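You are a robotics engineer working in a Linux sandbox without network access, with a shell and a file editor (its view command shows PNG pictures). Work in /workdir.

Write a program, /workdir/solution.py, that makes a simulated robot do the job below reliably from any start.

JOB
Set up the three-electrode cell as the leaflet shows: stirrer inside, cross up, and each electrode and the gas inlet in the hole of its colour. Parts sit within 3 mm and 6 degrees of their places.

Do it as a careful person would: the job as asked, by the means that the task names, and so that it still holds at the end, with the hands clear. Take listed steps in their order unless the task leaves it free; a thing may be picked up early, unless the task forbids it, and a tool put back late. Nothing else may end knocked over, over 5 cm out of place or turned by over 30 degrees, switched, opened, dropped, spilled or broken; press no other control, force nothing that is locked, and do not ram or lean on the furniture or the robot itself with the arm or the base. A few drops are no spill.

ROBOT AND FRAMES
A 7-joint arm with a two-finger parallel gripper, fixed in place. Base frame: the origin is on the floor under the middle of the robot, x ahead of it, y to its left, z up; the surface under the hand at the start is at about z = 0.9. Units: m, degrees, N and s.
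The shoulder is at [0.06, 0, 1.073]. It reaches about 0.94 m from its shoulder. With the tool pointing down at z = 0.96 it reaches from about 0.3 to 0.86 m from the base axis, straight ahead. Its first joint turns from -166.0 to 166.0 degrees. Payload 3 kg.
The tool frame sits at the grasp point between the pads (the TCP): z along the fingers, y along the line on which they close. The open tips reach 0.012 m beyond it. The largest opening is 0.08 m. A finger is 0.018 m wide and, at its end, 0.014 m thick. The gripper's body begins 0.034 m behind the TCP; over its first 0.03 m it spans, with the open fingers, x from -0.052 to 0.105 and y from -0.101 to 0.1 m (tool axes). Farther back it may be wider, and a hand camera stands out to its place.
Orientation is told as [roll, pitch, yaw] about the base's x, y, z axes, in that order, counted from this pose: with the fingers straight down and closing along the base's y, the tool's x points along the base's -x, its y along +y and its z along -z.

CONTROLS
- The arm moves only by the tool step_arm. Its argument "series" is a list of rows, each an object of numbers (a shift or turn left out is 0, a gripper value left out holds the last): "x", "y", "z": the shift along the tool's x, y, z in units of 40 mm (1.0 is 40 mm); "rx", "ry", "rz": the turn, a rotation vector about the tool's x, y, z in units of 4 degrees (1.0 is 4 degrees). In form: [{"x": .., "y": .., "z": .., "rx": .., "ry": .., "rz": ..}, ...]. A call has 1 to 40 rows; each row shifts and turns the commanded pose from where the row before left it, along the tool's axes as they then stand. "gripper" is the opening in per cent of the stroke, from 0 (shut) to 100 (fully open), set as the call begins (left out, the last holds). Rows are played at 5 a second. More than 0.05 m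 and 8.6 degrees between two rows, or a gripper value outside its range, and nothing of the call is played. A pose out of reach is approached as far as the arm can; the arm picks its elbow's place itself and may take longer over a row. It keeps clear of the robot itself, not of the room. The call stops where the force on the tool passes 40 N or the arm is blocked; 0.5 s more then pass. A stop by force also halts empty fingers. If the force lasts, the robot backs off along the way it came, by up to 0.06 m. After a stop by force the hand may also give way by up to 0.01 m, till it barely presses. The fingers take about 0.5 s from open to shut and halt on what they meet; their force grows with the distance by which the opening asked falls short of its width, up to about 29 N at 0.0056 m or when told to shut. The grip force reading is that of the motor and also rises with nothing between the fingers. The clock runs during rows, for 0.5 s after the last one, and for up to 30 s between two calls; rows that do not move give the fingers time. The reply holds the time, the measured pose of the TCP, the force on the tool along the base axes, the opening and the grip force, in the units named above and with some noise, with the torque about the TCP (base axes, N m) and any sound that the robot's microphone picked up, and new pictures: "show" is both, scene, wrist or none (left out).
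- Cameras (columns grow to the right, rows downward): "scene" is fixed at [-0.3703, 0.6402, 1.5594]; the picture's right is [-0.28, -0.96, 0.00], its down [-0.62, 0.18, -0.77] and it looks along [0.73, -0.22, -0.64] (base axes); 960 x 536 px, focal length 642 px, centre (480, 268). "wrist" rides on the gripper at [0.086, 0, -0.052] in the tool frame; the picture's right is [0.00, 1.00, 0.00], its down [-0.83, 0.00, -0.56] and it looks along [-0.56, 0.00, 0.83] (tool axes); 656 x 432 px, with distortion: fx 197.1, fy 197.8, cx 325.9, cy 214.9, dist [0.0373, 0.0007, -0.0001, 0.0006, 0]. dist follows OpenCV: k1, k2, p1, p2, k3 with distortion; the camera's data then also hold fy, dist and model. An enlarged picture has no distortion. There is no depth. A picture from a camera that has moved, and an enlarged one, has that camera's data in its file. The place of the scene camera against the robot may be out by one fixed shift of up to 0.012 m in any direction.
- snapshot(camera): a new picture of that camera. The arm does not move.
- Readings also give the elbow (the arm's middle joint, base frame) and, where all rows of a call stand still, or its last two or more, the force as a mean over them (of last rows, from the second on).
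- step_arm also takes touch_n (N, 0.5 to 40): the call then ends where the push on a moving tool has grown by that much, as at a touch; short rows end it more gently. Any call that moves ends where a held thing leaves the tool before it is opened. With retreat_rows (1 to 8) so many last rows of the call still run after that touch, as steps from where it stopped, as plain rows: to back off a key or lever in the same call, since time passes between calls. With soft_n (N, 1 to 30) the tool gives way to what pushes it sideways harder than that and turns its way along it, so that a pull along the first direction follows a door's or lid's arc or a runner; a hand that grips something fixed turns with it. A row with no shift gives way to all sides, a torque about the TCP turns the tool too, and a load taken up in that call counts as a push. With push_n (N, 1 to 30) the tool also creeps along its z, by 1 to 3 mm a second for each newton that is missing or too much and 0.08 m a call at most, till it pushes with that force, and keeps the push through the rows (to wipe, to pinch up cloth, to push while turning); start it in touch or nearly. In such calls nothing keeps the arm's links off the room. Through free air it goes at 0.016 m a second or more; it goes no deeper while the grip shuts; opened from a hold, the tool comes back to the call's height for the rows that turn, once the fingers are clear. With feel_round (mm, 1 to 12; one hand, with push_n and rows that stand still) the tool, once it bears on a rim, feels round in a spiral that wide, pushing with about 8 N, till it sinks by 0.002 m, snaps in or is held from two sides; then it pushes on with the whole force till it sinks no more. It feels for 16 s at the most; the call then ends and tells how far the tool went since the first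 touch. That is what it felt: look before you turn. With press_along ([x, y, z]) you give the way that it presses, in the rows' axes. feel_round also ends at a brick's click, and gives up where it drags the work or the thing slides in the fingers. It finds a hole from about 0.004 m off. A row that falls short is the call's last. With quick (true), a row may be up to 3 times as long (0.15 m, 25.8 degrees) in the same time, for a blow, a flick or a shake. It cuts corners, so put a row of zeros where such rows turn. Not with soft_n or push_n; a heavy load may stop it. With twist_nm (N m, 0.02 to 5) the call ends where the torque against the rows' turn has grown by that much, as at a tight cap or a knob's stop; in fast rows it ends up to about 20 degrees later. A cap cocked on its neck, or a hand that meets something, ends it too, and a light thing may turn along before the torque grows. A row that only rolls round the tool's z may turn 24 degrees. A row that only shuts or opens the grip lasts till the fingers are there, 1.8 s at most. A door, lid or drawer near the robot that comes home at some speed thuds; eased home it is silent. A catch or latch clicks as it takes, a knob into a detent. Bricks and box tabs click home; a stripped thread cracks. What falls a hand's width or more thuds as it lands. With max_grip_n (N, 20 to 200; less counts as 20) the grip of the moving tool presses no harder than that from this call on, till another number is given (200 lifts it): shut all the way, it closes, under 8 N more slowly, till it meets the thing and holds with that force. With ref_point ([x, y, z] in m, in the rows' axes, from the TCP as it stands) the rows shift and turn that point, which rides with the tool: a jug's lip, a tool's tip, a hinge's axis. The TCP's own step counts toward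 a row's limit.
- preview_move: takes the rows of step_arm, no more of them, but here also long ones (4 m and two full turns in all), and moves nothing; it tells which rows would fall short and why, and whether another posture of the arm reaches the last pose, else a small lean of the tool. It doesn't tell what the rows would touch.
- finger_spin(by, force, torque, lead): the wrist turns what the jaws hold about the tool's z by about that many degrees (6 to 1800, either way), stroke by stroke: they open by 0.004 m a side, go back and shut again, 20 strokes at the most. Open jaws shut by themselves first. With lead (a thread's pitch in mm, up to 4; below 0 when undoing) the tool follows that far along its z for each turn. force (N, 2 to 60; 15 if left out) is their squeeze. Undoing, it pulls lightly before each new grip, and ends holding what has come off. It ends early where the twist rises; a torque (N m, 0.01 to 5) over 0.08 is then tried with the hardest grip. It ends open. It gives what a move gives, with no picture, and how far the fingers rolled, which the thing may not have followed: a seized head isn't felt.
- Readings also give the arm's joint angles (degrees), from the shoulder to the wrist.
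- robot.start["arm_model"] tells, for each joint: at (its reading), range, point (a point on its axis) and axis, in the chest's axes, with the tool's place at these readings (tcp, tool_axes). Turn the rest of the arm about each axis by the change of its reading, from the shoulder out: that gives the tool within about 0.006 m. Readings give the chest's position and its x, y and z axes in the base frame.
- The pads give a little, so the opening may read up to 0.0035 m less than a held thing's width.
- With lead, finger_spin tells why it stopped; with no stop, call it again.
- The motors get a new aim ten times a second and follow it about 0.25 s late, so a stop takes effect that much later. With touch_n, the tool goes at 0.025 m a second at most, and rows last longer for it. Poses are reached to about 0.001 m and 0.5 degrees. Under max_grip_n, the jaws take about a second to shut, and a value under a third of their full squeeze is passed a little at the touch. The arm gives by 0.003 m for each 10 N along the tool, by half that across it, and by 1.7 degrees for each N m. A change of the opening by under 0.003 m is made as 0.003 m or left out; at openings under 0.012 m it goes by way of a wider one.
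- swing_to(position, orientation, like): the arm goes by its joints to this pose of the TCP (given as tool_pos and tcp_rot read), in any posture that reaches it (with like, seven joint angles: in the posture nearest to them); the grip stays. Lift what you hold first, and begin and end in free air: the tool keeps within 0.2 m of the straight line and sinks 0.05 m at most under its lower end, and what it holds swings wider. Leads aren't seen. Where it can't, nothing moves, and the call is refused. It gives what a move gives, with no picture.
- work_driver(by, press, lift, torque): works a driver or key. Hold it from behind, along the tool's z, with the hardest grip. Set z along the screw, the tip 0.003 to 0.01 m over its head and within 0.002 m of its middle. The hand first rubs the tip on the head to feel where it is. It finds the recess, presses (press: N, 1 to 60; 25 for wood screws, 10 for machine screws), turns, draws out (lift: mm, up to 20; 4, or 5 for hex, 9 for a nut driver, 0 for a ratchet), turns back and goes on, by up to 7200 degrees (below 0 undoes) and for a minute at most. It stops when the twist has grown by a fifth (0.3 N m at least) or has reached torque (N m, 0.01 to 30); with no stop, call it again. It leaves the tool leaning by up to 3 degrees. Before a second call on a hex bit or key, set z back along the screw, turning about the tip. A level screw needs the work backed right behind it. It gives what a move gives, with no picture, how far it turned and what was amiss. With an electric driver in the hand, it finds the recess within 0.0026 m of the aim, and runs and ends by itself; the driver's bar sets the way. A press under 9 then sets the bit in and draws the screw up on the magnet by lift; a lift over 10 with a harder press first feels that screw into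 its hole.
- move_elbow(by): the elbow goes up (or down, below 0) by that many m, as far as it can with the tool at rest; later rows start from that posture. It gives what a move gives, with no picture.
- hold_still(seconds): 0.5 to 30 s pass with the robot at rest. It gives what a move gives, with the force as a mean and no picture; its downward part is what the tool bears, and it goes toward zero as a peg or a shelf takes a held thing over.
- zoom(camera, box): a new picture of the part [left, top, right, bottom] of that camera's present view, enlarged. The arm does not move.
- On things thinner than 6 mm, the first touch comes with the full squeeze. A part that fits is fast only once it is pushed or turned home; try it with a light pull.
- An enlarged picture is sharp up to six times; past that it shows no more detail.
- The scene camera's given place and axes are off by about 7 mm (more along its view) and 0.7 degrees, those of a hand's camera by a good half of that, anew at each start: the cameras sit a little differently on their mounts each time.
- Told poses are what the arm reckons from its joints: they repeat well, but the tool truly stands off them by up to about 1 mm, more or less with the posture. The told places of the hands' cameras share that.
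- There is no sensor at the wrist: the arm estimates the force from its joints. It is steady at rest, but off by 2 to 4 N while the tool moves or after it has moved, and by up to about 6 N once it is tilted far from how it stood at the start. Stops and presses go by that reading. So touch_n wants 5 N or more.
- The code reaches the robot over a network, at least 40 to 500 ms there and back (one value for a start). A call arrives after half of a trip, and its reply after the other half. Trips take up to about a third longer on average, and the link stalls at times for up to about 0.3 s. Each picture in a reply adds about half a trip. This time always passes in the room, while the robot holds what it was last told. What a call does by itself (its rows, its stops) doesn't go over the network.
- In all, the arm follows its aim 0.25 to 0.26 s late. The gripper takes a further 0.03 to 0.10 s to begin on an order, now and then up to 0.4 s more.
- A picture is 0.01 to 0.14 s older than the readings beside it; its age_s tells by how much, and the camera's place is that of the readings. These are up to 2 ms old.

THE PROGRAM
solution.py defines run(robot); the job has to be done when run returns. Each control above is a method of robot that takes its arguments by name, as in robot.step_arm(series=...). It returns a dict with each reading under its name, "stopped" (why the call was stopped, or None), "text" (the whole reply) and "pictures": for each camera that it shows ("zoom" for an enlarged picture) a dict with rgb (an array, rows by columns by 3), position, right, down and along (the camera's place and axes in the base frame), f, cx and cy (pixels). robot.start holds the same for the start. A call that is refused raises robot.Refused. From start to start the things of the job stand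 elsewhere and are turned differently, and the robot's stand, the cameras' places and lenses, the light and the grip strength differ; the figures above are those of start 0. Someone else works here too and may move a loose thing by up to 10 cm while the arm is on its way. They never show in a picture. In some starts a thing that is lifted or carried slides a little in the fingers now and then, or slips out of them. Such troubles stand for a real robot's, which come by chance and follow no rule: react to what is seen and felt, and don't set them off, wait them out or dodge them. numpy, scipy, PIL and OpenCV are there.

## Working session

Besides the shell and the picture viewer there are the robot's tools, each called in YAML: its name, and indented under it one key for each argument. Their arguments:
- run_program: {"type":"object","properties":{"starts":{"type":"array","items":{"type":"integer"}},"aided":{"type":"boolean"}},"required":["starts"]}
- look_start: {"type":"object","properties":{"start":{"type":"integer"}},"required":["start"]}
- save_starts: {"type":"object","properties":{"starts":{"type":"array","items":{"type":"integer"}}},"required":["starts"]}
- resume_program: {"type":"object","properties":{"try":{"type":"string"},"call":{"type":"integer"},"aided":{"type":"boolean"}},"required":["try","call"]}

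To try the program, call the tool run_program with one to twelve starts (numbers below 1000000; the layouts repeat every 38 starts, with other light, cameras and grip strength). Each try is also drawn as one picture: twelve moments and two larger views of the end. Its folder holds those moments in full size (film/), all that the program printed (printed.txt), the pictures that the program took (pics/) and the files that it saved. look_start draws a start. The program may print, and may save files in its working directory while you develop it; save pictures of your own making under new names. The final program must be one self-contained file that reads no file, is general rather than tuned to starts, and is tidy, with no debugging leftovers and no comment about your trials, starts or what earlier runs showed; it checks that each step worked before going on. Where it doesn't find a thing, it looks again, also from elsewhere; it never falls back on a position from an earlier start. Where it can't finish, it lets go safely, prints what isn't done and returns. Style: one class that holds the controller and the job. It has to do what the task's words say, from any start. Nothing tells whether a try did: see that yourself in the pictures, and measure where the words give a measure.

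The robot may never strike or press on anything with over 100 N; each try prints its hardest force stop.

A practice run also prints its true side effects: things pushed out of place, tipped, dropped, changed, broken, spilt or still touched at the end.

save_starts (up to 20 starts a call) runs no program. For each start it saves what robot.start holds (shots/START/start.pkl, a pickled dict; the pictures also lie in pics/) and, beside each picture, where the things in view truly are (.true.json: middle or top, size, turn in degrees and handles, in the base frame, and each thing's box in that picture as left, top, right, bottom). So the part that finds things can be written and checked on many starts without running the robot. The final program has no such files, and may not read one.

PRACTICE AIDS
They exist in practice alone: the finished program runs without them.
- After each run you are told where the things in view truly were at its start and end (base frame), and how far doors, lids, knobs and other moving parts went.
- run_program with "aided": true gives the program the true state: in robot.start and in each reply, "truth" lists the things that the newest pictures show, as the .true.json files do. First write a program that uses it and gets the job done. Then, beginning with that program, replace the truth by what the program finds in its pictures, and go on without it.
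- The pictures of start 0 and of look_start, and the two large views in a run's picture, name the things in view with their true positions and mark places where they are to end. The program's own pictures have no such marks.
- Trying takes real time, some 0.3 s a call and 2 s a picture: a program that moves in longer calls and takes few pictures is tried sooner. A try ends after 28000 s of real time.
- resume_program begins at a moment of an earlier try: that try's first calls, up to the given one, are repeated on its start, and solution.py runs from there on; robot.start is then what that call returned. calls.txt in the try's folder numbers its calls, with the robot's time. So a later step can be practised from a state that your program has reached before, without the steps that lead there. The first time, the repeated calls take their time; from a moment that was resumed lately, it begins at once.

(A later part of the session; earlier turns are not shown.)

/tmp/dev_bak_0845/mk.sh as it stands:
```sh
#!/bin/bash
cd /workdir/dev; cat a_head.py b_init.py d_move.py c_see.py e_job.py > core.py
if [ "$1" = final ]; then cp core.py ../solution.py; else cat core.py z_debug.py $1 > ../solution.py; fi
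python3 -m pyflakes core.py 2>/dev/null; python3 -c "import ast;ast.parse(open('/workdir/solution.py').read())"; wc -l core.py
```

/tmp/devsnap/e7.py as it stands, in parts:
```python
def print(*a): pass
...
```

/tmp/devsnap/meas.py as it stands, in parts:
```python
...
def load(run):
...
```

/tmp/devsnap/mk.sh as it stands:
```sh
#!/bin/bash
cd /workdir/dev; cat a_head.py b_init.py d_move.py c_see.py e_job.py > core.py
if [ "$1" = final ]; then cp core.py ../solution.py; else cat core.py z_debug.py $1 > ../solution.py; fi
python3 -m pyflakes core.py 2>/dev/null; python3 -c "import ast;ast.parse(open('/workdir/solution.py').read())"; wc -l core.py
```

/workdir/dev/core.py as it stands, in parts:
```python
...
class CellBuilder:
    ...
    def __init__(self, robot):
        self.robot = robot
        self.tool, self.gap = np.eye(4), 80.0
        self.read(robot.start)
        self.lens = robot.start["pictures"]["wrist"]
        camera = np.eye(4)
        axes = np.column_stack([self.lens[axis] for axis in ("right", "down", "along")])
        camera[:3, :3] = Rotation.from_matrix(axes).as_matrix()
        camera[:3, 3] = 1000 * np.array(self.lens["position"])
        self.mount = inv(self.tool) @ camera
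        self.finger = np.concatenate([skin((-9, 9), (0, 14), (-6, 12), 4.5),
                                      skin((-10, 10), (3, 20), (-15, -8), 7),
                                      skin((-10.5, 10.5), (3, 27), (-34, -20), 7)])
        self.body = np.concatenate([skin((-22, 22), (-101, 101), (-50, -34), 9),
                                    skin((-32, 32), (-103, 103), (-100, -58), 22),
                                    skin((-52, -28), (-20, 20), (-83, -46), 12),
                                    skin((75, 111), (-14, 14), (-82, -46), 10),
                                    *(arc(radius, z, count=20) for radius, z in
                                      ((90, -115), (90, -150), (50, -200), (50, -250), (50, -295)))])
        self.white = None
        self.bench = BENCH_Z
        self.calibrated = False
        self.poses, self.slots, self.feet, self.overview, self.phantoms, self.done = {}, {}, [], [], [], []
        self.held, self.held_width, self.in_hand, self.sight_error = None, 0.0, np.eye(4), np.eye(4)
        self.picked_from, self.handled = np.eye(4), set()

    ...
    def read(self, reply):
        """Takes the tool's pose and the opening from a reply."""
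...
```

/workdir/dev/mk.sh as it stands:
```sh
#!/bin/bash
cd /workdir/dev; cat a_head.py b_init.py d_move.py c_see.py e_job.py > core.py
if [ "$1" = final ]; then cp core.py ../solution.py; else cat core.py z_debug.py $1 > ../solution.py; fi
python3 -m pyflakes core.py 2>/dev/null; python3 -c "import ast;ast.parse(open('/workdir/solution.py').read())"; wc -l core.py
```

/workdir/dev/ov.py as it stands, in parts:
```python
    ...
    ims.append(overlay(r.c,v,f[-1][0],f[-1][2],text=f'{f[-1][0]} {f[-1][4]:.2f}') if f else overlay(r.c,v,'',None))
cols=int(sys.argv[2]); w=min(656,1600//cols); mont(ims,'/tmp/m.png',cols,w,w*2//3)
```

run_program:
  starts: [32,33,34,35,36,37,102,144,77,85,100,96]

```text
start 32: the program ran to its end; ended at 434 s after 268 calls; force stops 0; side effects: none; picture: runs/037_start32/film.png
truly, at the start (base frame, m): cell stand middle [0.427, 0.391, 0.957], turned -51.0 degrees; glass cell middle [0.281, 0.314, 0.93], turned -88.0 degrees; stirrer disc middle [0.256, 0.759, 0.907], turned 93.0 degrees; cell lid middle [0.169, 0.491, 0.909], turned -159.0 degrees; reference electrode middle [0.439, 0.207, 0.953], turned -36.0 degrees; working electrode middle [0.472, 0.184, 0.953], turned -36.0 degrees; gas inlet middle [0.504, 0.16, 0.954], turned -36.0 degrees; counter electrode middle [0.536, 0.136, 0.953], turned -36.0 degrees; lid rest middle [0.243, 0.624, 0.903], turned -45.0 degrees; electrode cell leaflet middle [0.617, 0.5, 1.033], turned -44.0 degrees
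truly, at the end (base frame, m): cell stand middle [0.427, 0.391, 0.957], turned -51.0 degrees; glass cell middle [0.421, 0.387, 0.96], turned 26.0 degrees; stirrer disc middle [0.421, 0.387, 0.94], turned 38.0 degrees; cell lid middle [0.432, 0.396, 0.992], turned -52.0 degrees; reference electrode middle [0.423, 0.404, 0.995], turned 113.0 degrees; working electrode middle [0.404, 0.389, 0.995], turned -78.0 degrees; gas inlet middle [0.438, 0.385, 0.996], turned 36.0 degrees; counter electrode middle [0.419, 0.37, 0.995], turned -22.0 degrees; electrode cell leaflet middle [0.617, 0.5, 1.033], turned -44.0 degrees; electrode holder middle [0.488, 0.172, 0.93], turned -36.0 degrees
Trouble: the glass is not where it was.
The cell is set up.

start 33: the program ran to its end; ended at 396 s after 256 calls; force stops 0; side effects: none; picture: runs/037_start33/film.png
truly, at the start (base frame, m): cell stand middle [0.303, 0.541, 0.957], turned -53.0 degrees; glass cell middle [0.386, 0.652, 0.93], turned 27.0 degrees; stirrer disc middle [0.227, 0.625, 0.907], turned -55.0 degrees; cell lid middle [0.132, 0.699, 0.915], turned 12.0 degrees; reference electrode middle [0.424, 0.442, 0.953], turned -38.0 degrees; working electrode middle [0.455, 0.417, 0.953], turned -38.0 degrees; gas inlet middle [0.486, 0.392, 0.954], turned -38.0 degrees; counter electrode middle [0.518, 0.367, 0.953], turned -38.0 degrees; electrode holder middle [0.471, 0.405, 0.93], turned -38.0 degrees; lid rest middle [0.16, 0.742, 0.903], turned -38.0 degrees; electrode cell leaflet middle [0.528, 0.737, 1.033], turned -45.0 degrees
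truly, at the end (base frame, m): cell stand middle [0.303, 0.541, 0.957], turned -53.0 degrees; glass cell middle [0.297, 0.537, 0.96], turned -175.0 degrees; stirrer disc middle [0.298, 0.537, 0.94], turned -142.0 degrees; cell lid middle [0.309, 0.546, 0.992], turned -52.0 degrees; reference electrode middle [0.3, 0.553, 0.995], turned -6.0 degrees; working electrode middle [0.281, 0.539, 0.995], turned 74.0 degrees; gas inlet middle [0.315, 0.534, 0.996], turned -61.0 degrees; counter electrode middle [0.295, 0.52, 0.995], turned -45.0 degrees; electrode holder middle [0.47, 0.404, 0.93], turned -38.0 degrees; electrode cell leaflet middle [0.528, 0.737, 1.033], turned -45.0 degrees
The cell is set up.

start 34: the program ran to its end; ended at 468 s after 283 calls; force stops 0; side effects: none; picture: runs/037_start34/film.png
truly, at the start (base frame, m): cell stand middle [0.394, 0.456, 0.957], turned -54.0 degrees; glass cell middle [0.372, 0.664, 0.93], turned -29.0 degrees; stirrer disc middle [0.351, 0.77, 0.907], turned -131.0 degrees; cell lid middle [0.146, 0.733, 0.912], turned -21.0 degrees; reference electrode middle [0.543, 0.355, 0.953], turned -58.0 degrees; working electrode middle [0.564, 0.322, 0.953], turned -58.0 degrees; gas inlet middle [0.586, 0.288, 0.954], turned -58.0 degrees; counter electrode middle [0.607, 0.254, 0.953], turned -58.0 degrees; lid rest middle [0.162, 0.669, 0.903], turned -76.0 degrees
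truly, at the end (base frame, m): cell stand middle [0.394, 0.456, 0.957], turned -54.0 degrees; glass cell middle [0.388, 0.453, 0.96], turned 81.0 degrees; stirrer disc middle [0.389, 0.453, 0.94], turned -56.0 degrees; cell lid middle [0.4, 0.461, 0.992], turned -55.0 degrees; reference electrode middle [0.392, 0.469, 0.995], turned -22.0 degrees; working electrode middle [0.372, 0.455, 0.995], turned -108.0 degrees; gas inlet middle [0.405, 0.45, 0.996], turned -77.0 degrees; counter electrode middle [0.385, 0.436, 0.995], turned -47.0 degrees; electrode cell leaflet middle [0.636, 0.646, 1.033], turned -43.0 degrees; electrode holder middle [0.575, 0.305, 0.93], turned -58.0 degrees
The cell is set up.

start 35: the program ran to its end; ended at 666 s after 350 calls; force stops 0; side effects: none; picture: runs/037_start35/film.png
truly, at the start (base frame, m): cell stand middle [0.211, 0.509, 0.957], turned -55.0 degrees; glass cell middle [0.257, 0.681, 0.93], turned 116.0 degrees; stirrer disc middle [0.097, 0.858, 0.907], turned 88.0 degrees; cell lid middle [0.05, 0.56, 0.909], turned 1.0 degrees; reference electrode middle [0.391, 0.361, 0.953], turned -7.0 degrees; working electrode middle [0.431, 0.356, 0.953], turned -7.0 degrees; gas inlet middle [0.47, 0.351, 0.954], turned -7.0 degrees; counter electrode middle [0.51, 0.346, 0.953], turned -7.0 degrees
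truly, at the end (base frame, m): cell stand middle [0.279, 0.476, 0.957], turned -54.0 degrees; glass cell middle [0.273, 0.472, 0.96], turned -20.0 degrees; stirrer disc middle [0.273, 0.472, 0.94], turned -144.0 degrees; cell lid middle [0.285, 0.48, 0.992], turned -53.0 degrees; reference electrode middle [0.276, 0.488, 0.995], turned 109.0 degrees; working electrode middle [0.256, 0.474, 0.995], turned 114.0 degrees; gas inlet middle [0.29, 0.469, 0.996], turned 58.0 degrees; counter electrode middle [0.271, 0.455, 0.995], turned -15.0 degrees; electrode cell leaflet middle [0.529, 0.647, 1.033], turned -40.0 degrees; electrode holder middle [0.451, 0.353, 0.93], turned -7.0 degrees
Trouble: the views of the stand do not agree.
Trouble: the glass slipped out of the fingers.
Trouble: two views of the glass do not agree.
Trouble: the fingers met something before they were round the glass.
Trouble: the glass is not where it was.
The cell is set up.

start 36: the program ran to its end; ended at 427 s after 269 calls; force stops 0; side effects: none; picture: runs/037_start36/film.png
truly, at the start (base frame, m): cell stand middle [0.71, 0.039, 0.957], turned -100.0 degrees; glass cell middle [0.799, 0.172, 0.93], turned 36.0 degrees; stirrer disc middle [0.831, 0.297, 0.907], turned 22.0 degrees; cell lid middle [0.676, 0.4, 0.913], turned 14.0 degrees; reference electrode middle [0.727, -0.139, 0.953], turned -108.0 degrees; working electrode middle [0.714, -0.177, 0.953], turned -108.0 degrees; gas inlet middle [0.702, -0.215, 0.954], turned -108.0 degrees; counter electrode middle [0.69, -0.254, 0.953], turned -108.0 degrees; electrode holder middle [0.708, -0.196, 0.93], turned -108.0 degrees
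truly, at the end (base frame, m): cell stand middle [0.71, 0.039, 0.957], turned -100.0 degrees; glass cell middle [0.703, 0.04, 0.96], turned 156.0 degrees; stirrer disc middle [0.704, 0.041, 0.94], turned -10.0 degrees; cell lid middle [0.718, 0.038, 0.992], turned -100.0 degrees; reference electrode middle [0.717, 0.05, 0.995], turned -49.0 degrees; working electrode middle [0.694, 0.055, 0.995], turned -152.0 degrees; gas inlet middle [0.713, 0.027, 0.996], turned -128.0 degrees; counter electrode middle [0.689, 0.031, 0.995], turned -105.0 degrees; electrode holder middle [0.708, -0.197, 0.93], turned -108.0 degrees
The cell is set up.

start 37: the program ran to its end; ended at 480 s after 256 calls; force stops 0; side effects: none; picture: runs/037_start37/film.png
truly, at the start (base frame, m): cell stand middle [0.458, 0.51, 0.957], turned 126.0 degrees; glass cell middle [0.39, 0.646, 0.93], turned -113.0 degrees; stirrer disc middle [0.338, 0.594, 0.907], turned -79.0 degrees; cell lid middle [0.301, 0.805, 0.915], turned -156.0 degrees; reference electrode middle [0.613, 0.48, 0.953], turned -78.0 degrees; working electrode middle [0.621, 0.441, 0.953], turned -78.0 degrees; gas inlet middle [0.629, 0.402, 0.954], turned -78.0 degrees; counter electrode middle [0.637, 0.363, 0.953], turned -78.0 degrees
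truly, at the end (base frame, m): cell stand middle [0.458, 0.51, 0.957], turned 126.0 degrees; glass cell middle [0.464, 0.514, 0.96], turned -123.0 degrees; stirrer disc middle [0.464, 0.514, 0.94], turned 36.0 degrees; cell lid middle [0.453, 0.505, 0.992], turned 125.0 degrees; reference electrode middle [0.462, 0.497, 0.995], turned -25.0 degrees; working electrode middle [0.482, 0.511, 0.995], turned -137.0 degrees; gas inlet middle [0.448, 0.517, 0.996], turned -78.0 degrees; counter electrode middle [0.468, 0.53, 0.995], turned -78.0 degrees; electrode holder middle [0.625, 0.422, 0.93], turned -78.0 degrees
Trouble: the fingers met something before they were round the glass.
The cell is set up.

start 102: the program ran to its end; ended at 487 s after 243 calls; force stops 0; side effects: none; picture: runs/037_start102/film.png
truly, at the start (base frame, m): cell stand middle [0.251, 0.563, 0.957], turned 3.0 degrees; glass cell middle [0.028, 0.412, 0.93], turned 43.0 degrees; stirrer disc middle [0.011, 0.665, 0.913], turned 124.0 degrees; cell lid middle [0.301, 0.43, 0.909], turned -94.0 degrees; reference electrode middle [0.444, 0.527, 0.953], turned 27.0 degrees; working electrode middle [0.479, 0.545, 0.953], turned 27.0 degrees; gas inlet middle [0.515, 0.563, 0.954], turned 27.0 degrees; counter electrode middle [0.551, 0.581, 0.953], turned 27.0 degrees; lid rest middle [0.023, 0.602, 0.903], turned 9.0 degrees
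truly, at the end (base frame, m): cell stand middle [0.251, 0.563, 0.957], turned 3.0 degrees; glass cell middle [0.251, 0.556, 0.96], turned -175.0 degrees; stirrer disc middle [0.251, 0.556, 0.94], turned -178.0 degrees; cell lid middle [0.25, 0.571, 0.992], turned 1.0 degrees; reference electrode middle [0.238, 0.568, 0.995], turned -22.0 degrees; working electrode middle [0.239, 0.544, 0.995], turned 13.0 degrees; gas inlet middle [0.263, 0.568, 0.996], turned 58.0 degrees; counter electrode middle [0.263, 0.544, 0.995], turned 64.0 degrees; electrode cell leaflet middle [0.325, 0.779, 1.033], turned 8.0 degrees; electrode holder middle [0.498, 0.554, 0.93], turned 27.0 degrees; lid rest middle [0.023, 0.602, 0.903], turned 9.0 degrees
The cell is set up.

start 144: the program ran to its end; ended at 500 s after 269 calls; force stops 0; side effects: none; picture: runs/037_start144/film.png
truly, at the start (base frame, m): cell stand middle [0.561, 0.515, 0.957], turned -59.0 degrees; glass cell middle [0.405, 0.644, 0.93], turned 44.0 degrees; stirrer disc middle [0.409, 0.745, 0.91], turned -45.0 degrees; cell lid middle [0.317, 0.583, 0.909], turned 44.0 degrees; reference electrode middle [0.664, 0.428, 0.953], turned -37.0 degrees; working electrode middle [0.696, 0.404, 0.953], turned -37.0 degrees; gas inlet middle [0.728, 0.38, 0.954], turned -37.0 degrees; counter electrode middle [0.76, 0.356, 0.953], turned -37.0 degrees
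truly, at the end (base frame, m): cell stand middle [0.561, 0.515, 0.957], turned -59.0 degrees; glass cell middle [0.555, 0.511, 0.96], turned 156.0 degrees; stirrer disc middle [0.555, 0.511, 0.94], turned -59.0 degrees; cell lid middle [0.567, 0.518, 0.992], turned -58.0 degrees; reference electrode middle [0.559, 0.527, 0.995], turned 85.0 degrees; working electrode middle [0.538, 0.515, 0.995], turned -91.0 degrees; gas inlet middle [0.571, 0.506, 0.996], turned 39.0 degrees; counter electrode middle [0.551, 0.494, 0.995], turned -56.0 degrees; electrode holder middle [0.712, 0.392, 0.93], turned -37.0 degrees
The cell is set up.

start 77: the program ran to its end; ended at 686 s after 360 calls; force stops 0; side effects: none; picture: runs/037_start77/film.png
truly, at the start (base frame, m): cell stand middle [0.423, 0.515, 0.957], turned -38.0 degrees; glass cell middle [0.357, 0.637, 0.93], turned -57.0 degrees; stirrer disc middle [0.45, 0.825, 0.907], turned 22.0 degrees; cell lid middle [0.27, 0.582, 0.909], turned -116.0 degrees; reference electrode middle [0.497, 0.421, 0.953], turned -33.0 degrees; working electrode middle [0.531, 0.399, 0.953], turned -33.0 degrees; gas inlet middle [0.564, 0.377, 0.954], turned -33.0 degrees; counter electrode middle [0.598, 0.356, 0.953], turned -33.0 degrees
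truly, at the end (base frame, m): cell stand middle [0.423, 0.515, 0.957], turned -38.0 degrees; glass cell middle [0.418, 0.51, 0.96], turned 55.0 degrees; stirrer disc middle [0.418, 0.509, 0.94], turned -39.0 degrees; cell lid middle [0.427, 0.522, 0.992], turned -38.0 degrees; reference electrode middle [0.416, 0.527, 0.995], turned 8.0 degrees; working electrode middle [0.401, 0.508, 0.995], turned -77.0 degrees; gas inlet middle [0.435, 0.513, 0.996], turned 44.0 degrees; counter electrode middle [0.42, 0.494, 0.995], turned -27.0 degrees; electrode holder middle [0.548, 0.389, 0.93], turned -33.0 degrees; electrode cell leaflet middle [0.645, 0.633, 1.033], turned -36.0 degrees
Trouble: the arm did not get where it was sent.
Trouble: the arm did not get where it was sent.
Trouble: the fingers met something before they were round the lid.
The cell is set up.

start 85: the program ran to its end; ended at 436 s after 273 calls; force stops 0; side effects: none; picture: runs/037_start85/film.png
truly, at the start (base frame, m): cell stand middle [0.372, 0.598, 0.957], turned 43.0 degrees; glass cell middle [0.231, 0.56, 0.93], turned -45.0 degrees; stirrer disc middle [0.209, 0.864, 0.913], turned -100.0 degrees; cell lid middle [0.082, 0.678, 0.909], turned 117.0 degrees; reference electrode middle [0.451, 0.483, 0.953], turned -42.0 degrees; working electrode middle [0.481, 0.457, 0.953], turned -42.0 degrees; gas inlet middle [0.51, 0.43, 0.954], turned -42.0 degrees; counter electrode middle [0.54, 0.403, 0.953], turned -42.0 degrees; electrode holder middle [0.495, 0.443, 0.93], turned -42.0 degrees
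truly, at the end (base frame, m): cell stand middle [0.371, 0.598, 0.957], turned 44.0 degrees; glass cell middle [0.376, 0.594, 0.96], turned -141.0 degrees; stirrer disc middle [0.376, 0.593, 0.94], turned -136.0 degrees; cell lid middle [0.367, 0.604, 0.992], turned 45.0 degrees; reference electrode middle [0.36, 0.594, 0.995], turned -102.0 degrees; working electrode middle [0.377, 0.576, 0.995], turned -13.0 degrees; gas inlet middle [0.377, 0.611, 0.996], turned -42.0 degrees; counter electrode middle [0.394, 0.594, 0.995], turned 47.0 degrees; electrode holder middle [0.496, 0.443, 0.93], turned -42.0 degrees; electrode cell leaflet middle [0.589, 0.695, 1.033], turned -33.0 degrees
The cell is set up.

start 100: the program ran to its end; ended at 458 s after 289 calls; force stops 0; side effects: none; picture: runs/037_start100/film.png
truly, at the start (base frame, m): cell stand middle [0.267, 0.483, 0.957], turned -44.0 degrees; glass cell middle [0.086, 0.497, 0.93], turned 58.0 degrees; stirrer disc middle [0.207, 0.832, 0.913], turned -172.0 degrees; cell lid middle [0.195, 0.602, 0.909], turned -147.0 degrees; reference electrode middle [0.347, 0.381, 0.953], turned -49.0 degrees; working electrode middle [0.373, 0.35, 0.953], turned -49.0 degrees; gas inlet middle [0.399, 0.32, 0.954], turned -49.0 degrees; counter electrode middle [0.425, 0.29, 0.953], turned -49.0 degrees; electrode holder middle [0.386, 0.335, 0.93], turned -49.0 degrees
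truly, at the end (base frame, m): cell stand middle [0.267, 0.483, 0.957], turned -44.0 degrees; glass cell middle [0.263, 0.478, 0.96], turned 149.0 degrees; stirrer disc middle [0.264, 0.478, 0.94], turned -44.0 degrees; cell lid middle [0.273, 0.488, 0.992], turned -43.0 degrees; reference electrode middle [0.262, 0.495, 0.995], turned 8.0 degrees; working electrode middle [0.245, 0.477, 0.995], turned -108.0 degrees; gas inlet middle [0.28, 0.478, 0.996], turned -62.0 degrees; counter electrode middle [0.263, 0.46, 0.995], turned -48.0 degrees; electrode cell leaflet middle [0.466, 0.678, 1.033], turned -45.0 degrees; electrode holder middle [0.386, 0.335, 0.93], turned -49.0 degrees
Trouble: the lid slipped out of the fingers.
The cell is set up.

start 96: the program ran to its end; ended at 492 s after 283 calls; force stops 0; side effects: none; picture: runs/037_start96/film.png
truly, at the start (base frame, m): cell stand middle [0.25, 0.402, 0.957], turned 175.0 degrees; glass cell middle [0.183, 0.616, 0.93], turned 58.0 degrees; stirrer disc middle [0.003, 0.594, 0.907], turned 109.0 degrees; cell lid middle [0.129, 0.509, 0.909], turned 97.0 degrees; reference electrode middle [0.35, 0.509, 0.953], turned -45.0 degrees; working electrode middle [0.378, 0.481, 0.953], turned -45.0 degrees; gas inlet middle [0.406, 0.453, 0.954], turned -45.0 degrees; counter electrode middle [0.434, 0.425, 0.953], turned -45.0 degrees
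truly, at the end (base frame, m): cell stand middle [0.25, 0.402, 0.957], turned 175.0 degrees; glass cell middle [0.25, 0.409, 0.96], turned 53.0 degrees; stirrer disc middle [0.25, 0.409, 0.94], turned -94.0 degrees; cell lid middle [0.249, 0.394, 0.992], turned 175.0 degrees; reference electrode middle [0.262, 0.396, 0.995], turned -142.0 degrees; working electrode middle [0.264, 0.42, 0.995], turned -75.0 degrees; gas inlet middle [0.238, 0.398, 0.996], turned -81.0 degrees; counter electrode middle [0.24, 0.422, 0.995], turned -15.0 degrees; electrode cell leaflet middle [0.471, 0.665, 1.033], turned -59.0 degrees; electrode holder middle [0.391, 0.467, 0.93], turned -45.0 degrees
Trouble: the lid slipped out of the fingers.
Trouble: the lid slipped out of the fingers.
The cell is set up.
```

```bash
cd /workdir; ls runs/037_start35 runs/037_start35/film; head -c 600 runs/037_start35/calls.txt; echo; grep -n -i "stop\|reach" runs/037_start77/calls.txt | head -20 | cut -c1-260
```

```text
runs/037_start35:
calls.txt
film
film.png
pics
printed.txt
solution.py

runs/037_start35/film:
00_0s.png
01_30s.png
02_53s.png
03_92s.png
04_117s.png
05_181s.png
06_214s.png
07_300s.png
08_374s.png
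09_465s.png
10_547s.png
11_666s.png
1 1.0 s step_arm
2 4.3 s step_arm
3 4.5 s zoom
4 10.8 s step_arm
5 11.0 s zoom
6 14.2 s step_arm
7 14.4 s zoom
8 16.5 s step_arm
9 16.7 s zoom
10 18.3 s step_arm
11 18.5 s zoom
12 22.8 s step_arm
13 22.9 s zoom
14 27.0 s step_arm
15 27.2 s zoom
16 29.9 s step_arm
17 32.0 s step_arm
18 33.7 s step_arm
19 40.4 s step_arm
20 40.6 s zoom
21 47.2 s step_arm
22 47.4 s zoom
23 50.7 s step_arm
24 50.9 s zoom
25 52.9 s step_arm
26 53.1 s zoom
27 54.8 s step_arm
28 55.0 s zoom
29 59.2 s step_arm
30 59.4 s zoom
31 63.4 s step_arm
32 63.6 s zoom
33 68.2 s step_arm
34 70.4 s step_arm
35 76.9 s step_arm
36 
```

View /workdir/runs/037_start35/film.png

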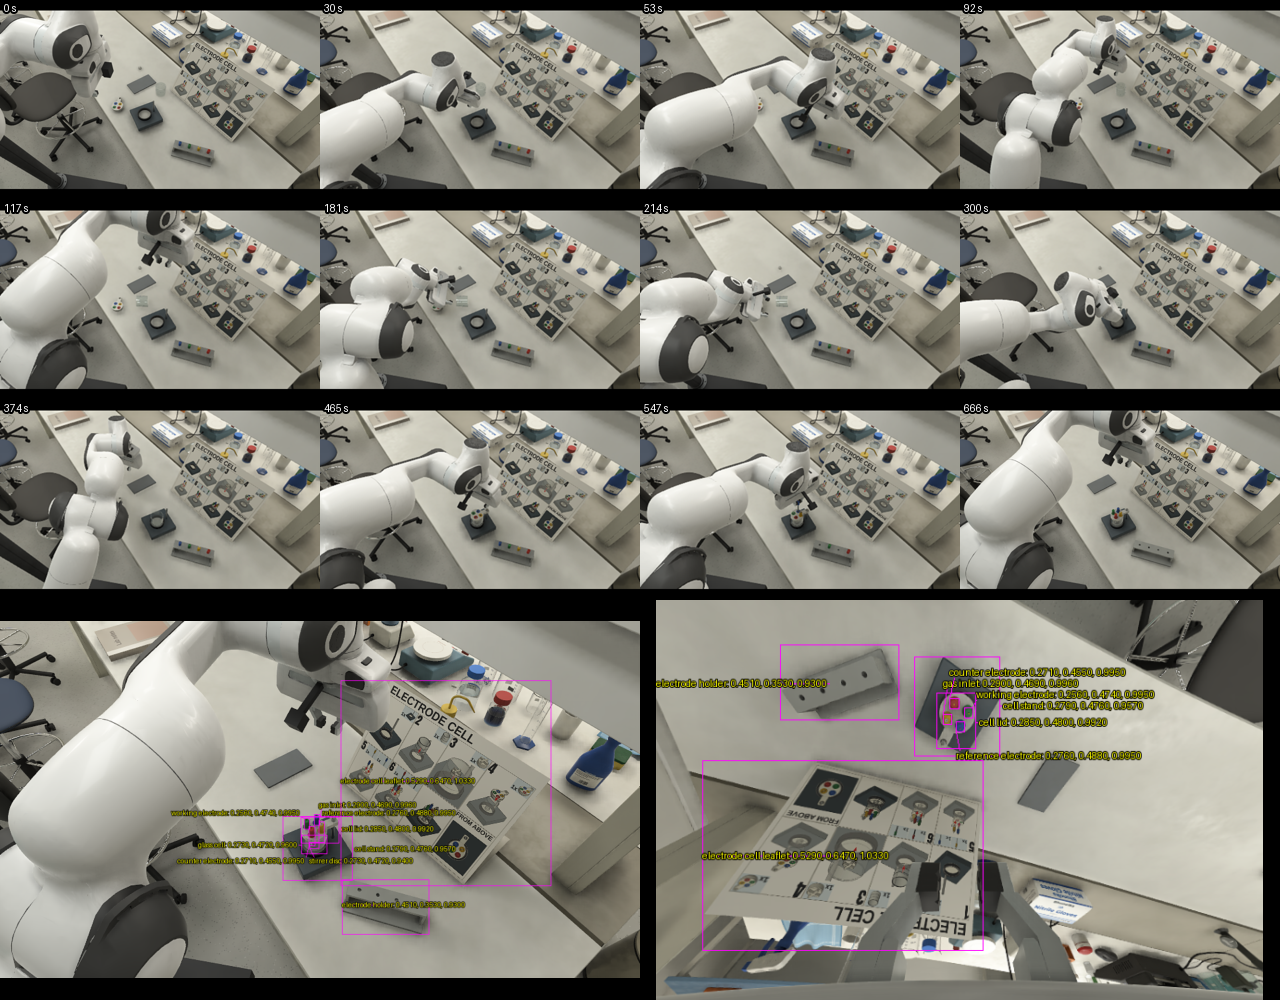

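```bash
cd /workdir; cat > dev/chk.py <<'EOF'
import sys,numpy as np
# rows: start; stand x y yaw; glass x y; stirrer x y yaw; lid x y yaw; blue, green, yellow, red x y   (mm)
for l in sys.stdin.read().strip().split('\n'):
    v=[float(x) for x in l.split()]; s=v[0]; yaw=v[3]; R=np.exp(1j*np.radians(yaw)); o=complex(v[1],v[2])-7j*R
    e=lambda x,y,off:abs(complex(x,y)-o-off*R)
    E=[e(v[4],v[5],0),e(v[6],v[7],0),e(v[9],v[10],14.5j)]+[e(v[12+2*k],v[13+2*k],h) for k,h in enumerate((-12+12j,-12-12j,12+12j,12-12j))]
    print(int(s),np.round(E,1),'max',round(max(E),1),'stirrer yaw',(v[8]-yaw+45)%90-45,'lid yaw',(v[11]-yaw+180)%360-180)
EOF
python3 dev/chk.py <<'EOF'
32 427 391 -51 421 387 421 387 38 432 396 -52 423 404 404 389 438 385 419 370
33 303 541 -53 297 537 298 537 -142 309 546 -52 300 553 281 539 315 534 295 520
34 394 456 -54 388 453 389 453 -56 400 461 -55 392 469 372 455 405 450 385 436
35 279 476 -54 273 472 273 472 -144 285 480 -53 276 488 256 474 290 469 271 455
36 710 39 -100 703 40 704 41 -10 718 38 -100 717 50 694 55 713 27 689 31
37 458 510 126 464 514 464 514 36 453 505 125 462 497 482 511 448 517 468 530
102 251 563 3 251 556 251 556 -178 250 571 1 238 568 239 544 263 568 263 544
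144 561 515 -59 555 511 555 511 -59 567 518 -58 559 527 538 515 571 506 551 494
77 423 515 -38 418 510 418 509 -39 427 522 -38 416 527 401 508 435 513 420 494
85 371 598 44 376 594 376 593 -136 367 604 45 360 594 377 576 377 611 394 594
100 267 483 -44 263 478 264 478 -44 273 488 -43 262 495 245 477 280 478 263 460
96 250 402 175 250 409 250 409 -94 249 394 175 262 396 264 420 238 398 240 422
EOF
ls runs/037_start77/pics | tail -3; sed -n 1,400p runs/037_start77/calls.txt | awk '{printf "%s:%s:%s ",$1,$2,substr($4,1,1)}' | cut -c1-2500
```

```text
32 [0.7 0.7 0.9 0.6 0.9 0.5 0.8] max 0.9 stirrer yaw -1.0 lid yaw -1.0
33 [0.5 0.6 0.5 0.6 0.4 0.9 0.1] max 0.9 stirrer yaw 1.0 lid yaw 1.0
34 [1.2 1.3 0.6 1.1 0.6 0.8 1.1] max 1.3 stirrer yaw -2.0 lid yaw -1.0
35 [0.4 0.4 0.4 0.6 0.8 0.3 0.3] max 0.8 stirrer yaw 0.0 lid yaw 1.0
36 [0.2 1.2 0.7 0.1 1.1 0.7 0.6] max 1.2 stirrer yaw 0.0 lid yaw 0.0
37 [0.4 0.4 1.2 1.1 1.6 1.1 1.9] max 1.9 stirrer yaw 0.0 lid yaw -1.0
102 [0.4 0.4 0.8 1.  1.2 0.7 1.2] max 1.2 stirrer yaw -1.0 lid yaw -2.0
144 [0.4 0.4 1.  0.9 0.7 1.4 0.9] max 1.4 stirrer yaw 0.0 lid yaw 1.0
77 [0.9 0.8 1.3 0.9 1.  1.5 1.6] max 1.6 stirrer yaw -1.0 lid yaw 0.0
85 [1.  0.1 1.4 1.3 1.4 1.4 1.8] max 1.8 stirrer yaw 0.0 lid yaw 1.0
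100 [0.9 1.9 0.9 0.2 0.7 0.9 1.1] max 1.9 stirrer yaw 0.0 lid yaw 1.0
96 [0.6 0.6 0.6 0.5 0.4 0.4 0.3] max 0.6 stirrer yaw 1.0 lid yaw 0.0
401_zoom.png
403_zoom.json
403_zoom.png
1:1.3:s 2:4.0:s 3:4.2:z 4:10.1:s 5:10.3:z 6:13.6:s 7:13.8:z 8:15.9:s 9:16.1:z 10:17.7:s 11:18.0:z 12:22.3:s 13:22.5:z 14:26.6:s 15:26.8:z 16:31.7:s 17:33.9:s 18:40.2:s 19:40.4:z 20:40.7:z 21:41.1:z 22:41.4:z 23:55.7:s 24:57.2:s 25:57.4:z 26:59.4:s 27:59.6:z 28:61.4:s 29:62.7:s 30:64.8:s 31:66.6:s 32:68.1:s 33:70.0:s 34:70.2:z 35:72.1:s 36:78.8:s 37:79.0:z 38:79.4:z 39:82.2:s 40:83.7:s 41:85.0:s 42:87.1:s 43:88.8:s 44:90.8:s 45:92.7:s 46:98.1:s 47:98.3:z 48:100.2:s 49:102.3:s 50:104.1:s 51:104.3:z 52:104.6:z 53:104.9:z 54:105.3:z 55:115.9:s 56:117.4:s 57:117.6:z 58:121.8:s 59:122.0:z 60:124.3:s 61:127.8:s 62:130.3:s 63:139.0:s 64:143.0:s 65:145.9:s 66:147.6:s 67:149.7:s 68:157.3:s 69:157.5:z 70:157.8:z 71:158.2:z 72:158.5:z 73:174.3:s 74:175.8:s 75:176.0:z 76:180.5:s 77:182.0:s 78:184.2:s 79:187.1:s 80:187.3:z 81:187.7:z 82:188.0:z 83:188.4:z 84:193.8:s 85:195.3:s 86:195.5:z 87:199.4:s 88:200.9:s 89:203.0:s 90:206.1:s 91:206.4:z 92:206.7:z 93:207.0:z 94:207.4:z 95:217.1:s 96:218.6:s 97:218.8:z 98:221.8:s 99:222.1:z 100:224.7:s 101:227.8:s 102:230.2:s 103:238.9:s 104:242.6:s 105:245.3:s 106:246.8:s 107:249.0:s 108:256.2:s 109:256.4:z 110:256.8:z 111:257.1:z 112:257.5:z 113:267.5:s 114:269.0:s 115:269.2:z 116:272.6:s 117:272.8:z 118:274.9:s 119:276.2:s 120:278.3:s 121:280.0:s 122:281.5:s 123:283.4:s 124:285.0:s 125:286.9:s 126:288.4:s 127:293.9:s 128:295.0:s 129:296.5:s 130:297.8:s 131:299.9:s 132:301.6:s 133:303.7:s 134:305.4:s 135:307.5:s 136:312.3:s 137:312.5:z 138:312.9:z 139:313.2:z 140:313.5:z 141:317.1:s 142:318.8:s 143:319.0:z 144:320.6:s 145:320.8:z 146:323.1:s 147:324.4:s 148:326.5:s 149:328.4:s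 150:330.0:s 151:331.9:s 152:333.6:s 153:335.3:s 154:336.9:s 155:340.9:s 156:341.1:z 157:342.6:s 158:344.1:s 159:345.4:s 160:347.5:s 161:350.2:s 162:352.3:s 163:354.2:s 164:356.6:s 165:356.8:z 166:358.7:s 167:360.8:s 168:362.8:s 169:363.0:z 170:363.4:z 171:363.7:z 172:364.0:z 173:367.7:s 174:369.6:s 175:369.8:z 176:371.8:s 177:371.9:z 178:373.7:s 179:375.0:s 180:376.9:s 181:378.6:s 182:380.0:s 183:381.5:s 184:383.6:s 185:386.5:s 186:386.8:z 187:387.2:z 188:387.5:z 189:387.9:z 190:395.4:s 191:396.9:s 192:397.1:z 193:399.1:s 194:399.3:z 195:401.0:s 196:402.3:s 197:404.4:s 198:406.1:s 199:407.7:s 200:409.4:s 201:409.6:z 202:411.3:s 203:416.9:s 204:417.2:z 205:417.5:z 206:418.8:s 207:420.1:s 208:421.4:s 209:423.5:s 210:425.6:s 211:440.0:s 212:441.2:s 213:458.4:s 214:459.8:s 215:461.9:s 216:463.0:s 217:463.4:z 218:463.7:z 219:465.9:s 220:466.1:z 221:467.4:s 222:46
```

View /workdir/runs/037_start77/film.png

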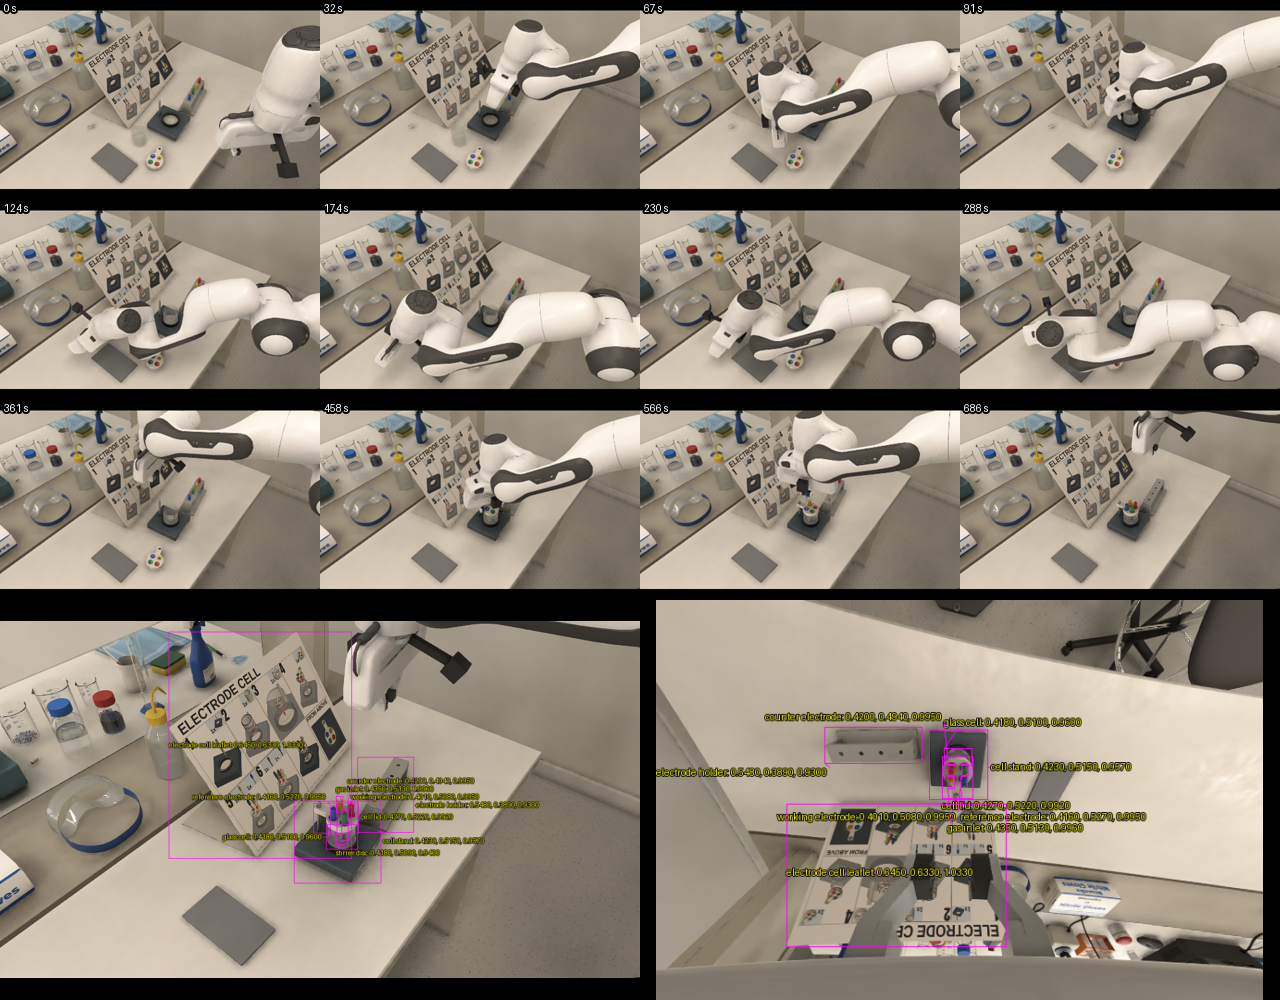

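```bash
cd /workdir; cat > dev/cross.py <<'EOF'
import sys,glob,json,cv2,numpy as np
ims=[]
for d in sorted(glob.glob(f'/workdir/runs/{sys.argv[1]}_*')):
    J=[(f,json.load(open(f))) for f in sorted(glob.glob(d+'/pics/*_zoom.json'))]
    c=[f for f,j in J if abs(j['position'][2]-1.1165)<0.004 and j['f']>900]
    pair=[]
    for f in (c[-1] if c else None,J[-1][0]):
        im=cv2.imread(f[:-4]+'png') if f else np.zeros((432,656,3),np.uint8); h,w=im.shape[:2]
        pair.append(cv2.resize(im[:,(w-h)//2:(w+h)//2],(240,240),interpolation=cv2.INTER_AREA))
    im=np.hstack(pair); cv2.putText(im,d.split('start')[-1],(4,22),0,0.8,(0,0,255),2); ims.append(im)
while len(ims)%3: ims.append(ims[0]*0)
cv2.imwrite('/tmp/m.png',np.vstack([np.hstack(ims[i:i+3]) for i in range(0,len(ims),3)]))
EOF
python3 dev/cross.py 037
```

```text
(no output)
```

View /tmp/m.png

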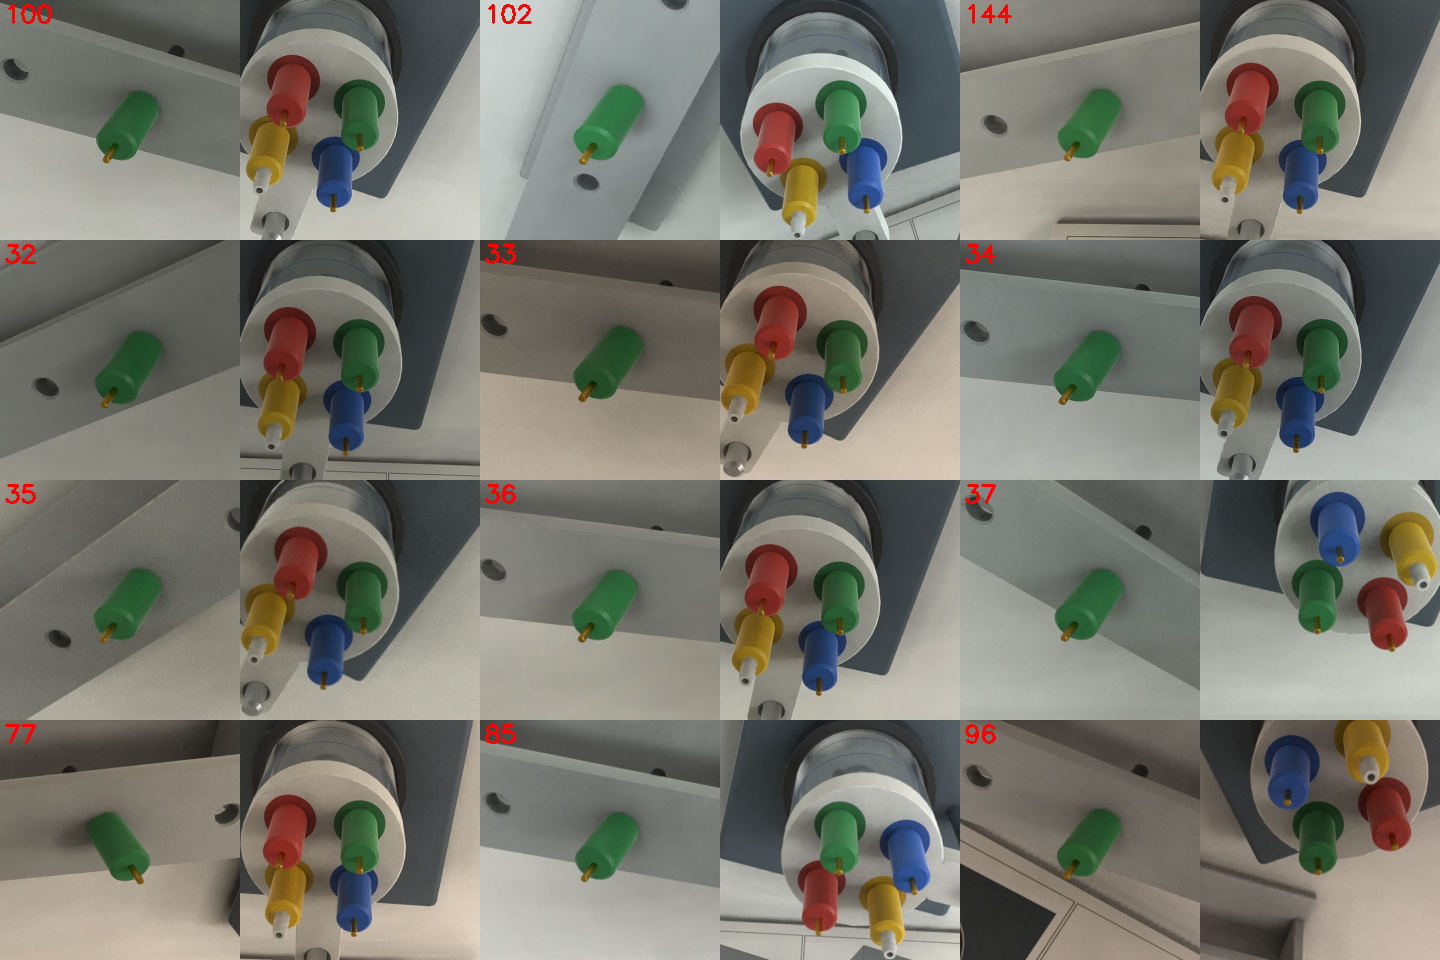

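```bash
cd /workdir; python3 - <<'EOF'
s=open('dev/cross.py').read()
s=s.replace("and j['f']>900]","and np.linalg.norm(np.array(j['position'][:2])-np.mean([k['position'][:2] for _,k in J[-4:]],0))<0.13 and (cv2.cvtColor(cv2.imread(f[:-4]+'png'),cv2.COLOR_BGR2HSV)[150:280,260:400,1]>130).mean()<0.02]")
open('dev/cross.py','w').write(s)
EOF
python3 dev/cross.py 037
```

```text
(no output)
```

View /tmp/m.png

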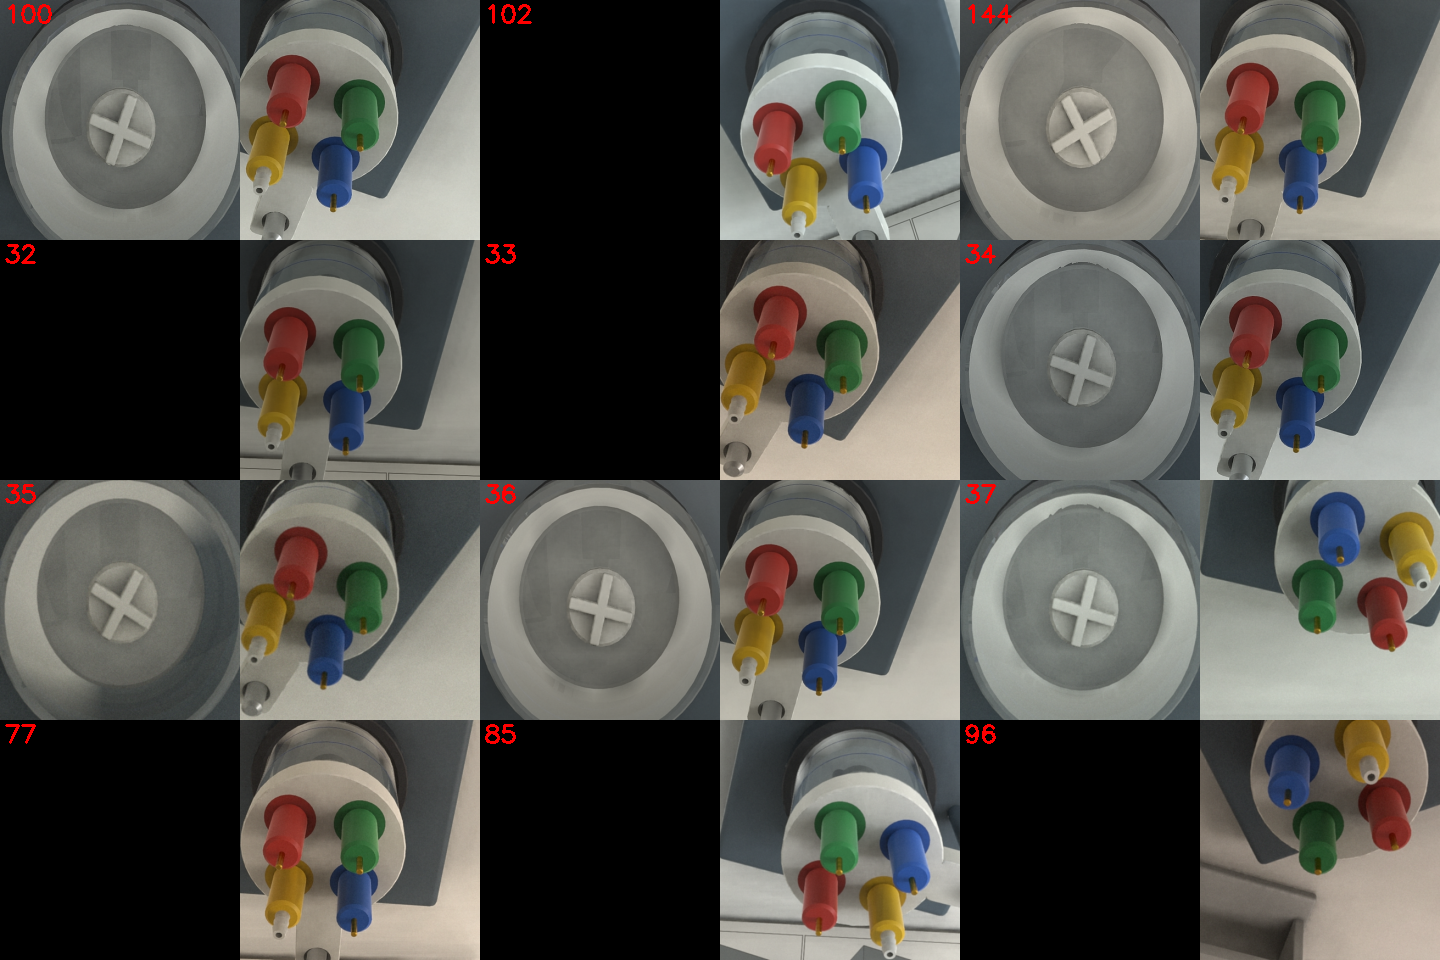

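```bash
cd /workdir; cat > dev/cross.py <<'EOF'
import sys,glob,json,cv2,numpy as np
ims=[]
def aim(f,j,z):
    h,w=cv2.imread(f[:-4]+'png').shape[:2]
    r=np.array(j['along'])+np.array(j['right'])*(w/2-j['cx'])/j['f']+np.array(j['down'])*(h/2-j['cy'])/j['f']; r/=np.linalg.norm(r); p=np.array(j['position'])
    return (p+r*(z-p[2])/r[2])[:2],np.degrees(np.arccos(-r[2]))
for d in sorted(glob.glob(f'/workdir/runs/{sys.argv[1]}_*')):
    J=[(f,json.load(open(f))) for f in sorted(glob.glob(d+'/pics/*_zoom.json'))]
    o=np.mean([aim(f,j,1.014)[0] for f,j in J[-4:]],0)
    c=[f for f,j in J if j['position'][2]<1.2 and np.linalg.norm(aim(f,j,0.945)[0]-o)<0.025 and aim(f,j,0.945)[1]<20]
    pair=[]
    for f in (c[-1] if c else None,J[-1][0]):
        im=cv2.imread(f[:-4]+'png') if f else np.zeros((432,656,3),np.uint8); h,w=im.shape[:2]
        pair.append(cv2.resize(im[:,(w-h)//2:(w+h)//2],(200,200),interpolation=cv2.INTER_AREA))
    im=np.hstack(pair); cv2.putText(im,d.split('start')[-1],(4,22),0,0.8,(0,0,255),2); ims.append(im)
while len(ims)%3: ims.append(ims[0]*0)
cv2.imwrite('/tmp/m.png',np.vstack([np.hstack(ims[i:i+3]) for i in range(0,len(ims),3)]))
EOF
python3 dev/cross.py 037
```

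```text
(no output)
```

View /tmp/m.png

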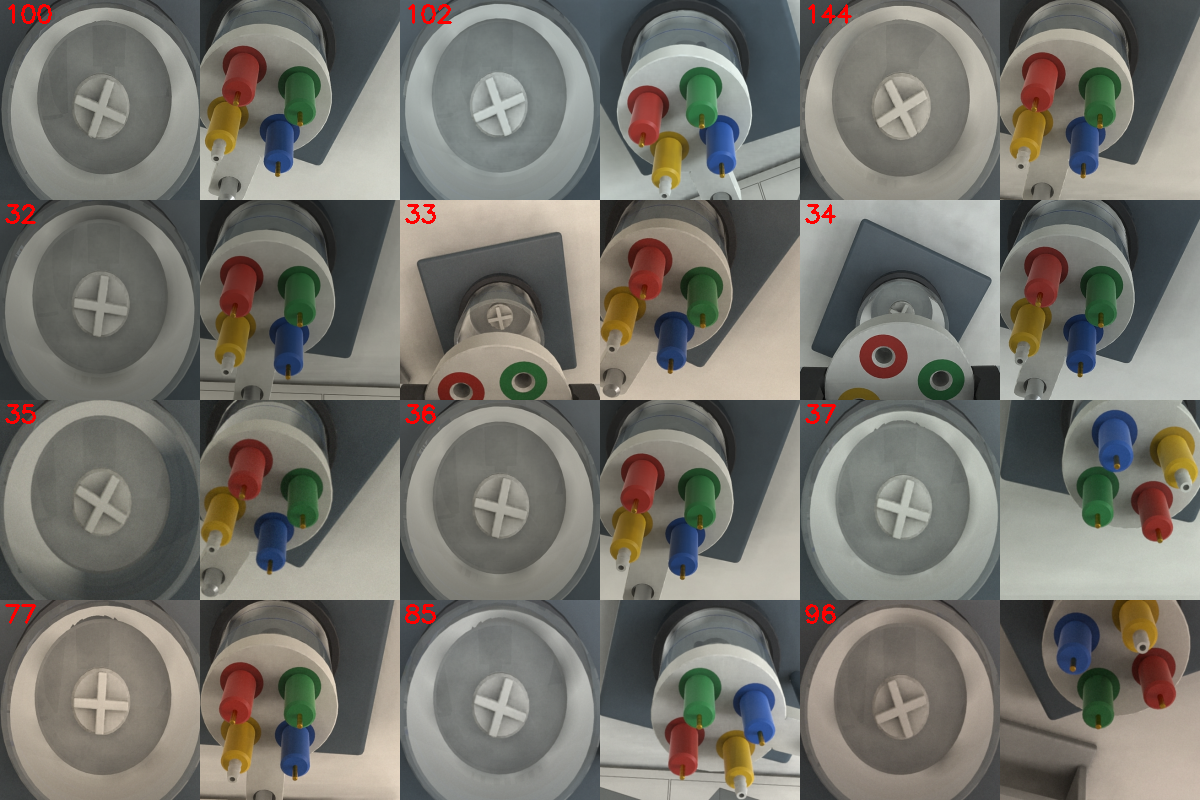

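```bash
cd /workdir; dev/mk.sh
```

```text
1406 core.py
```

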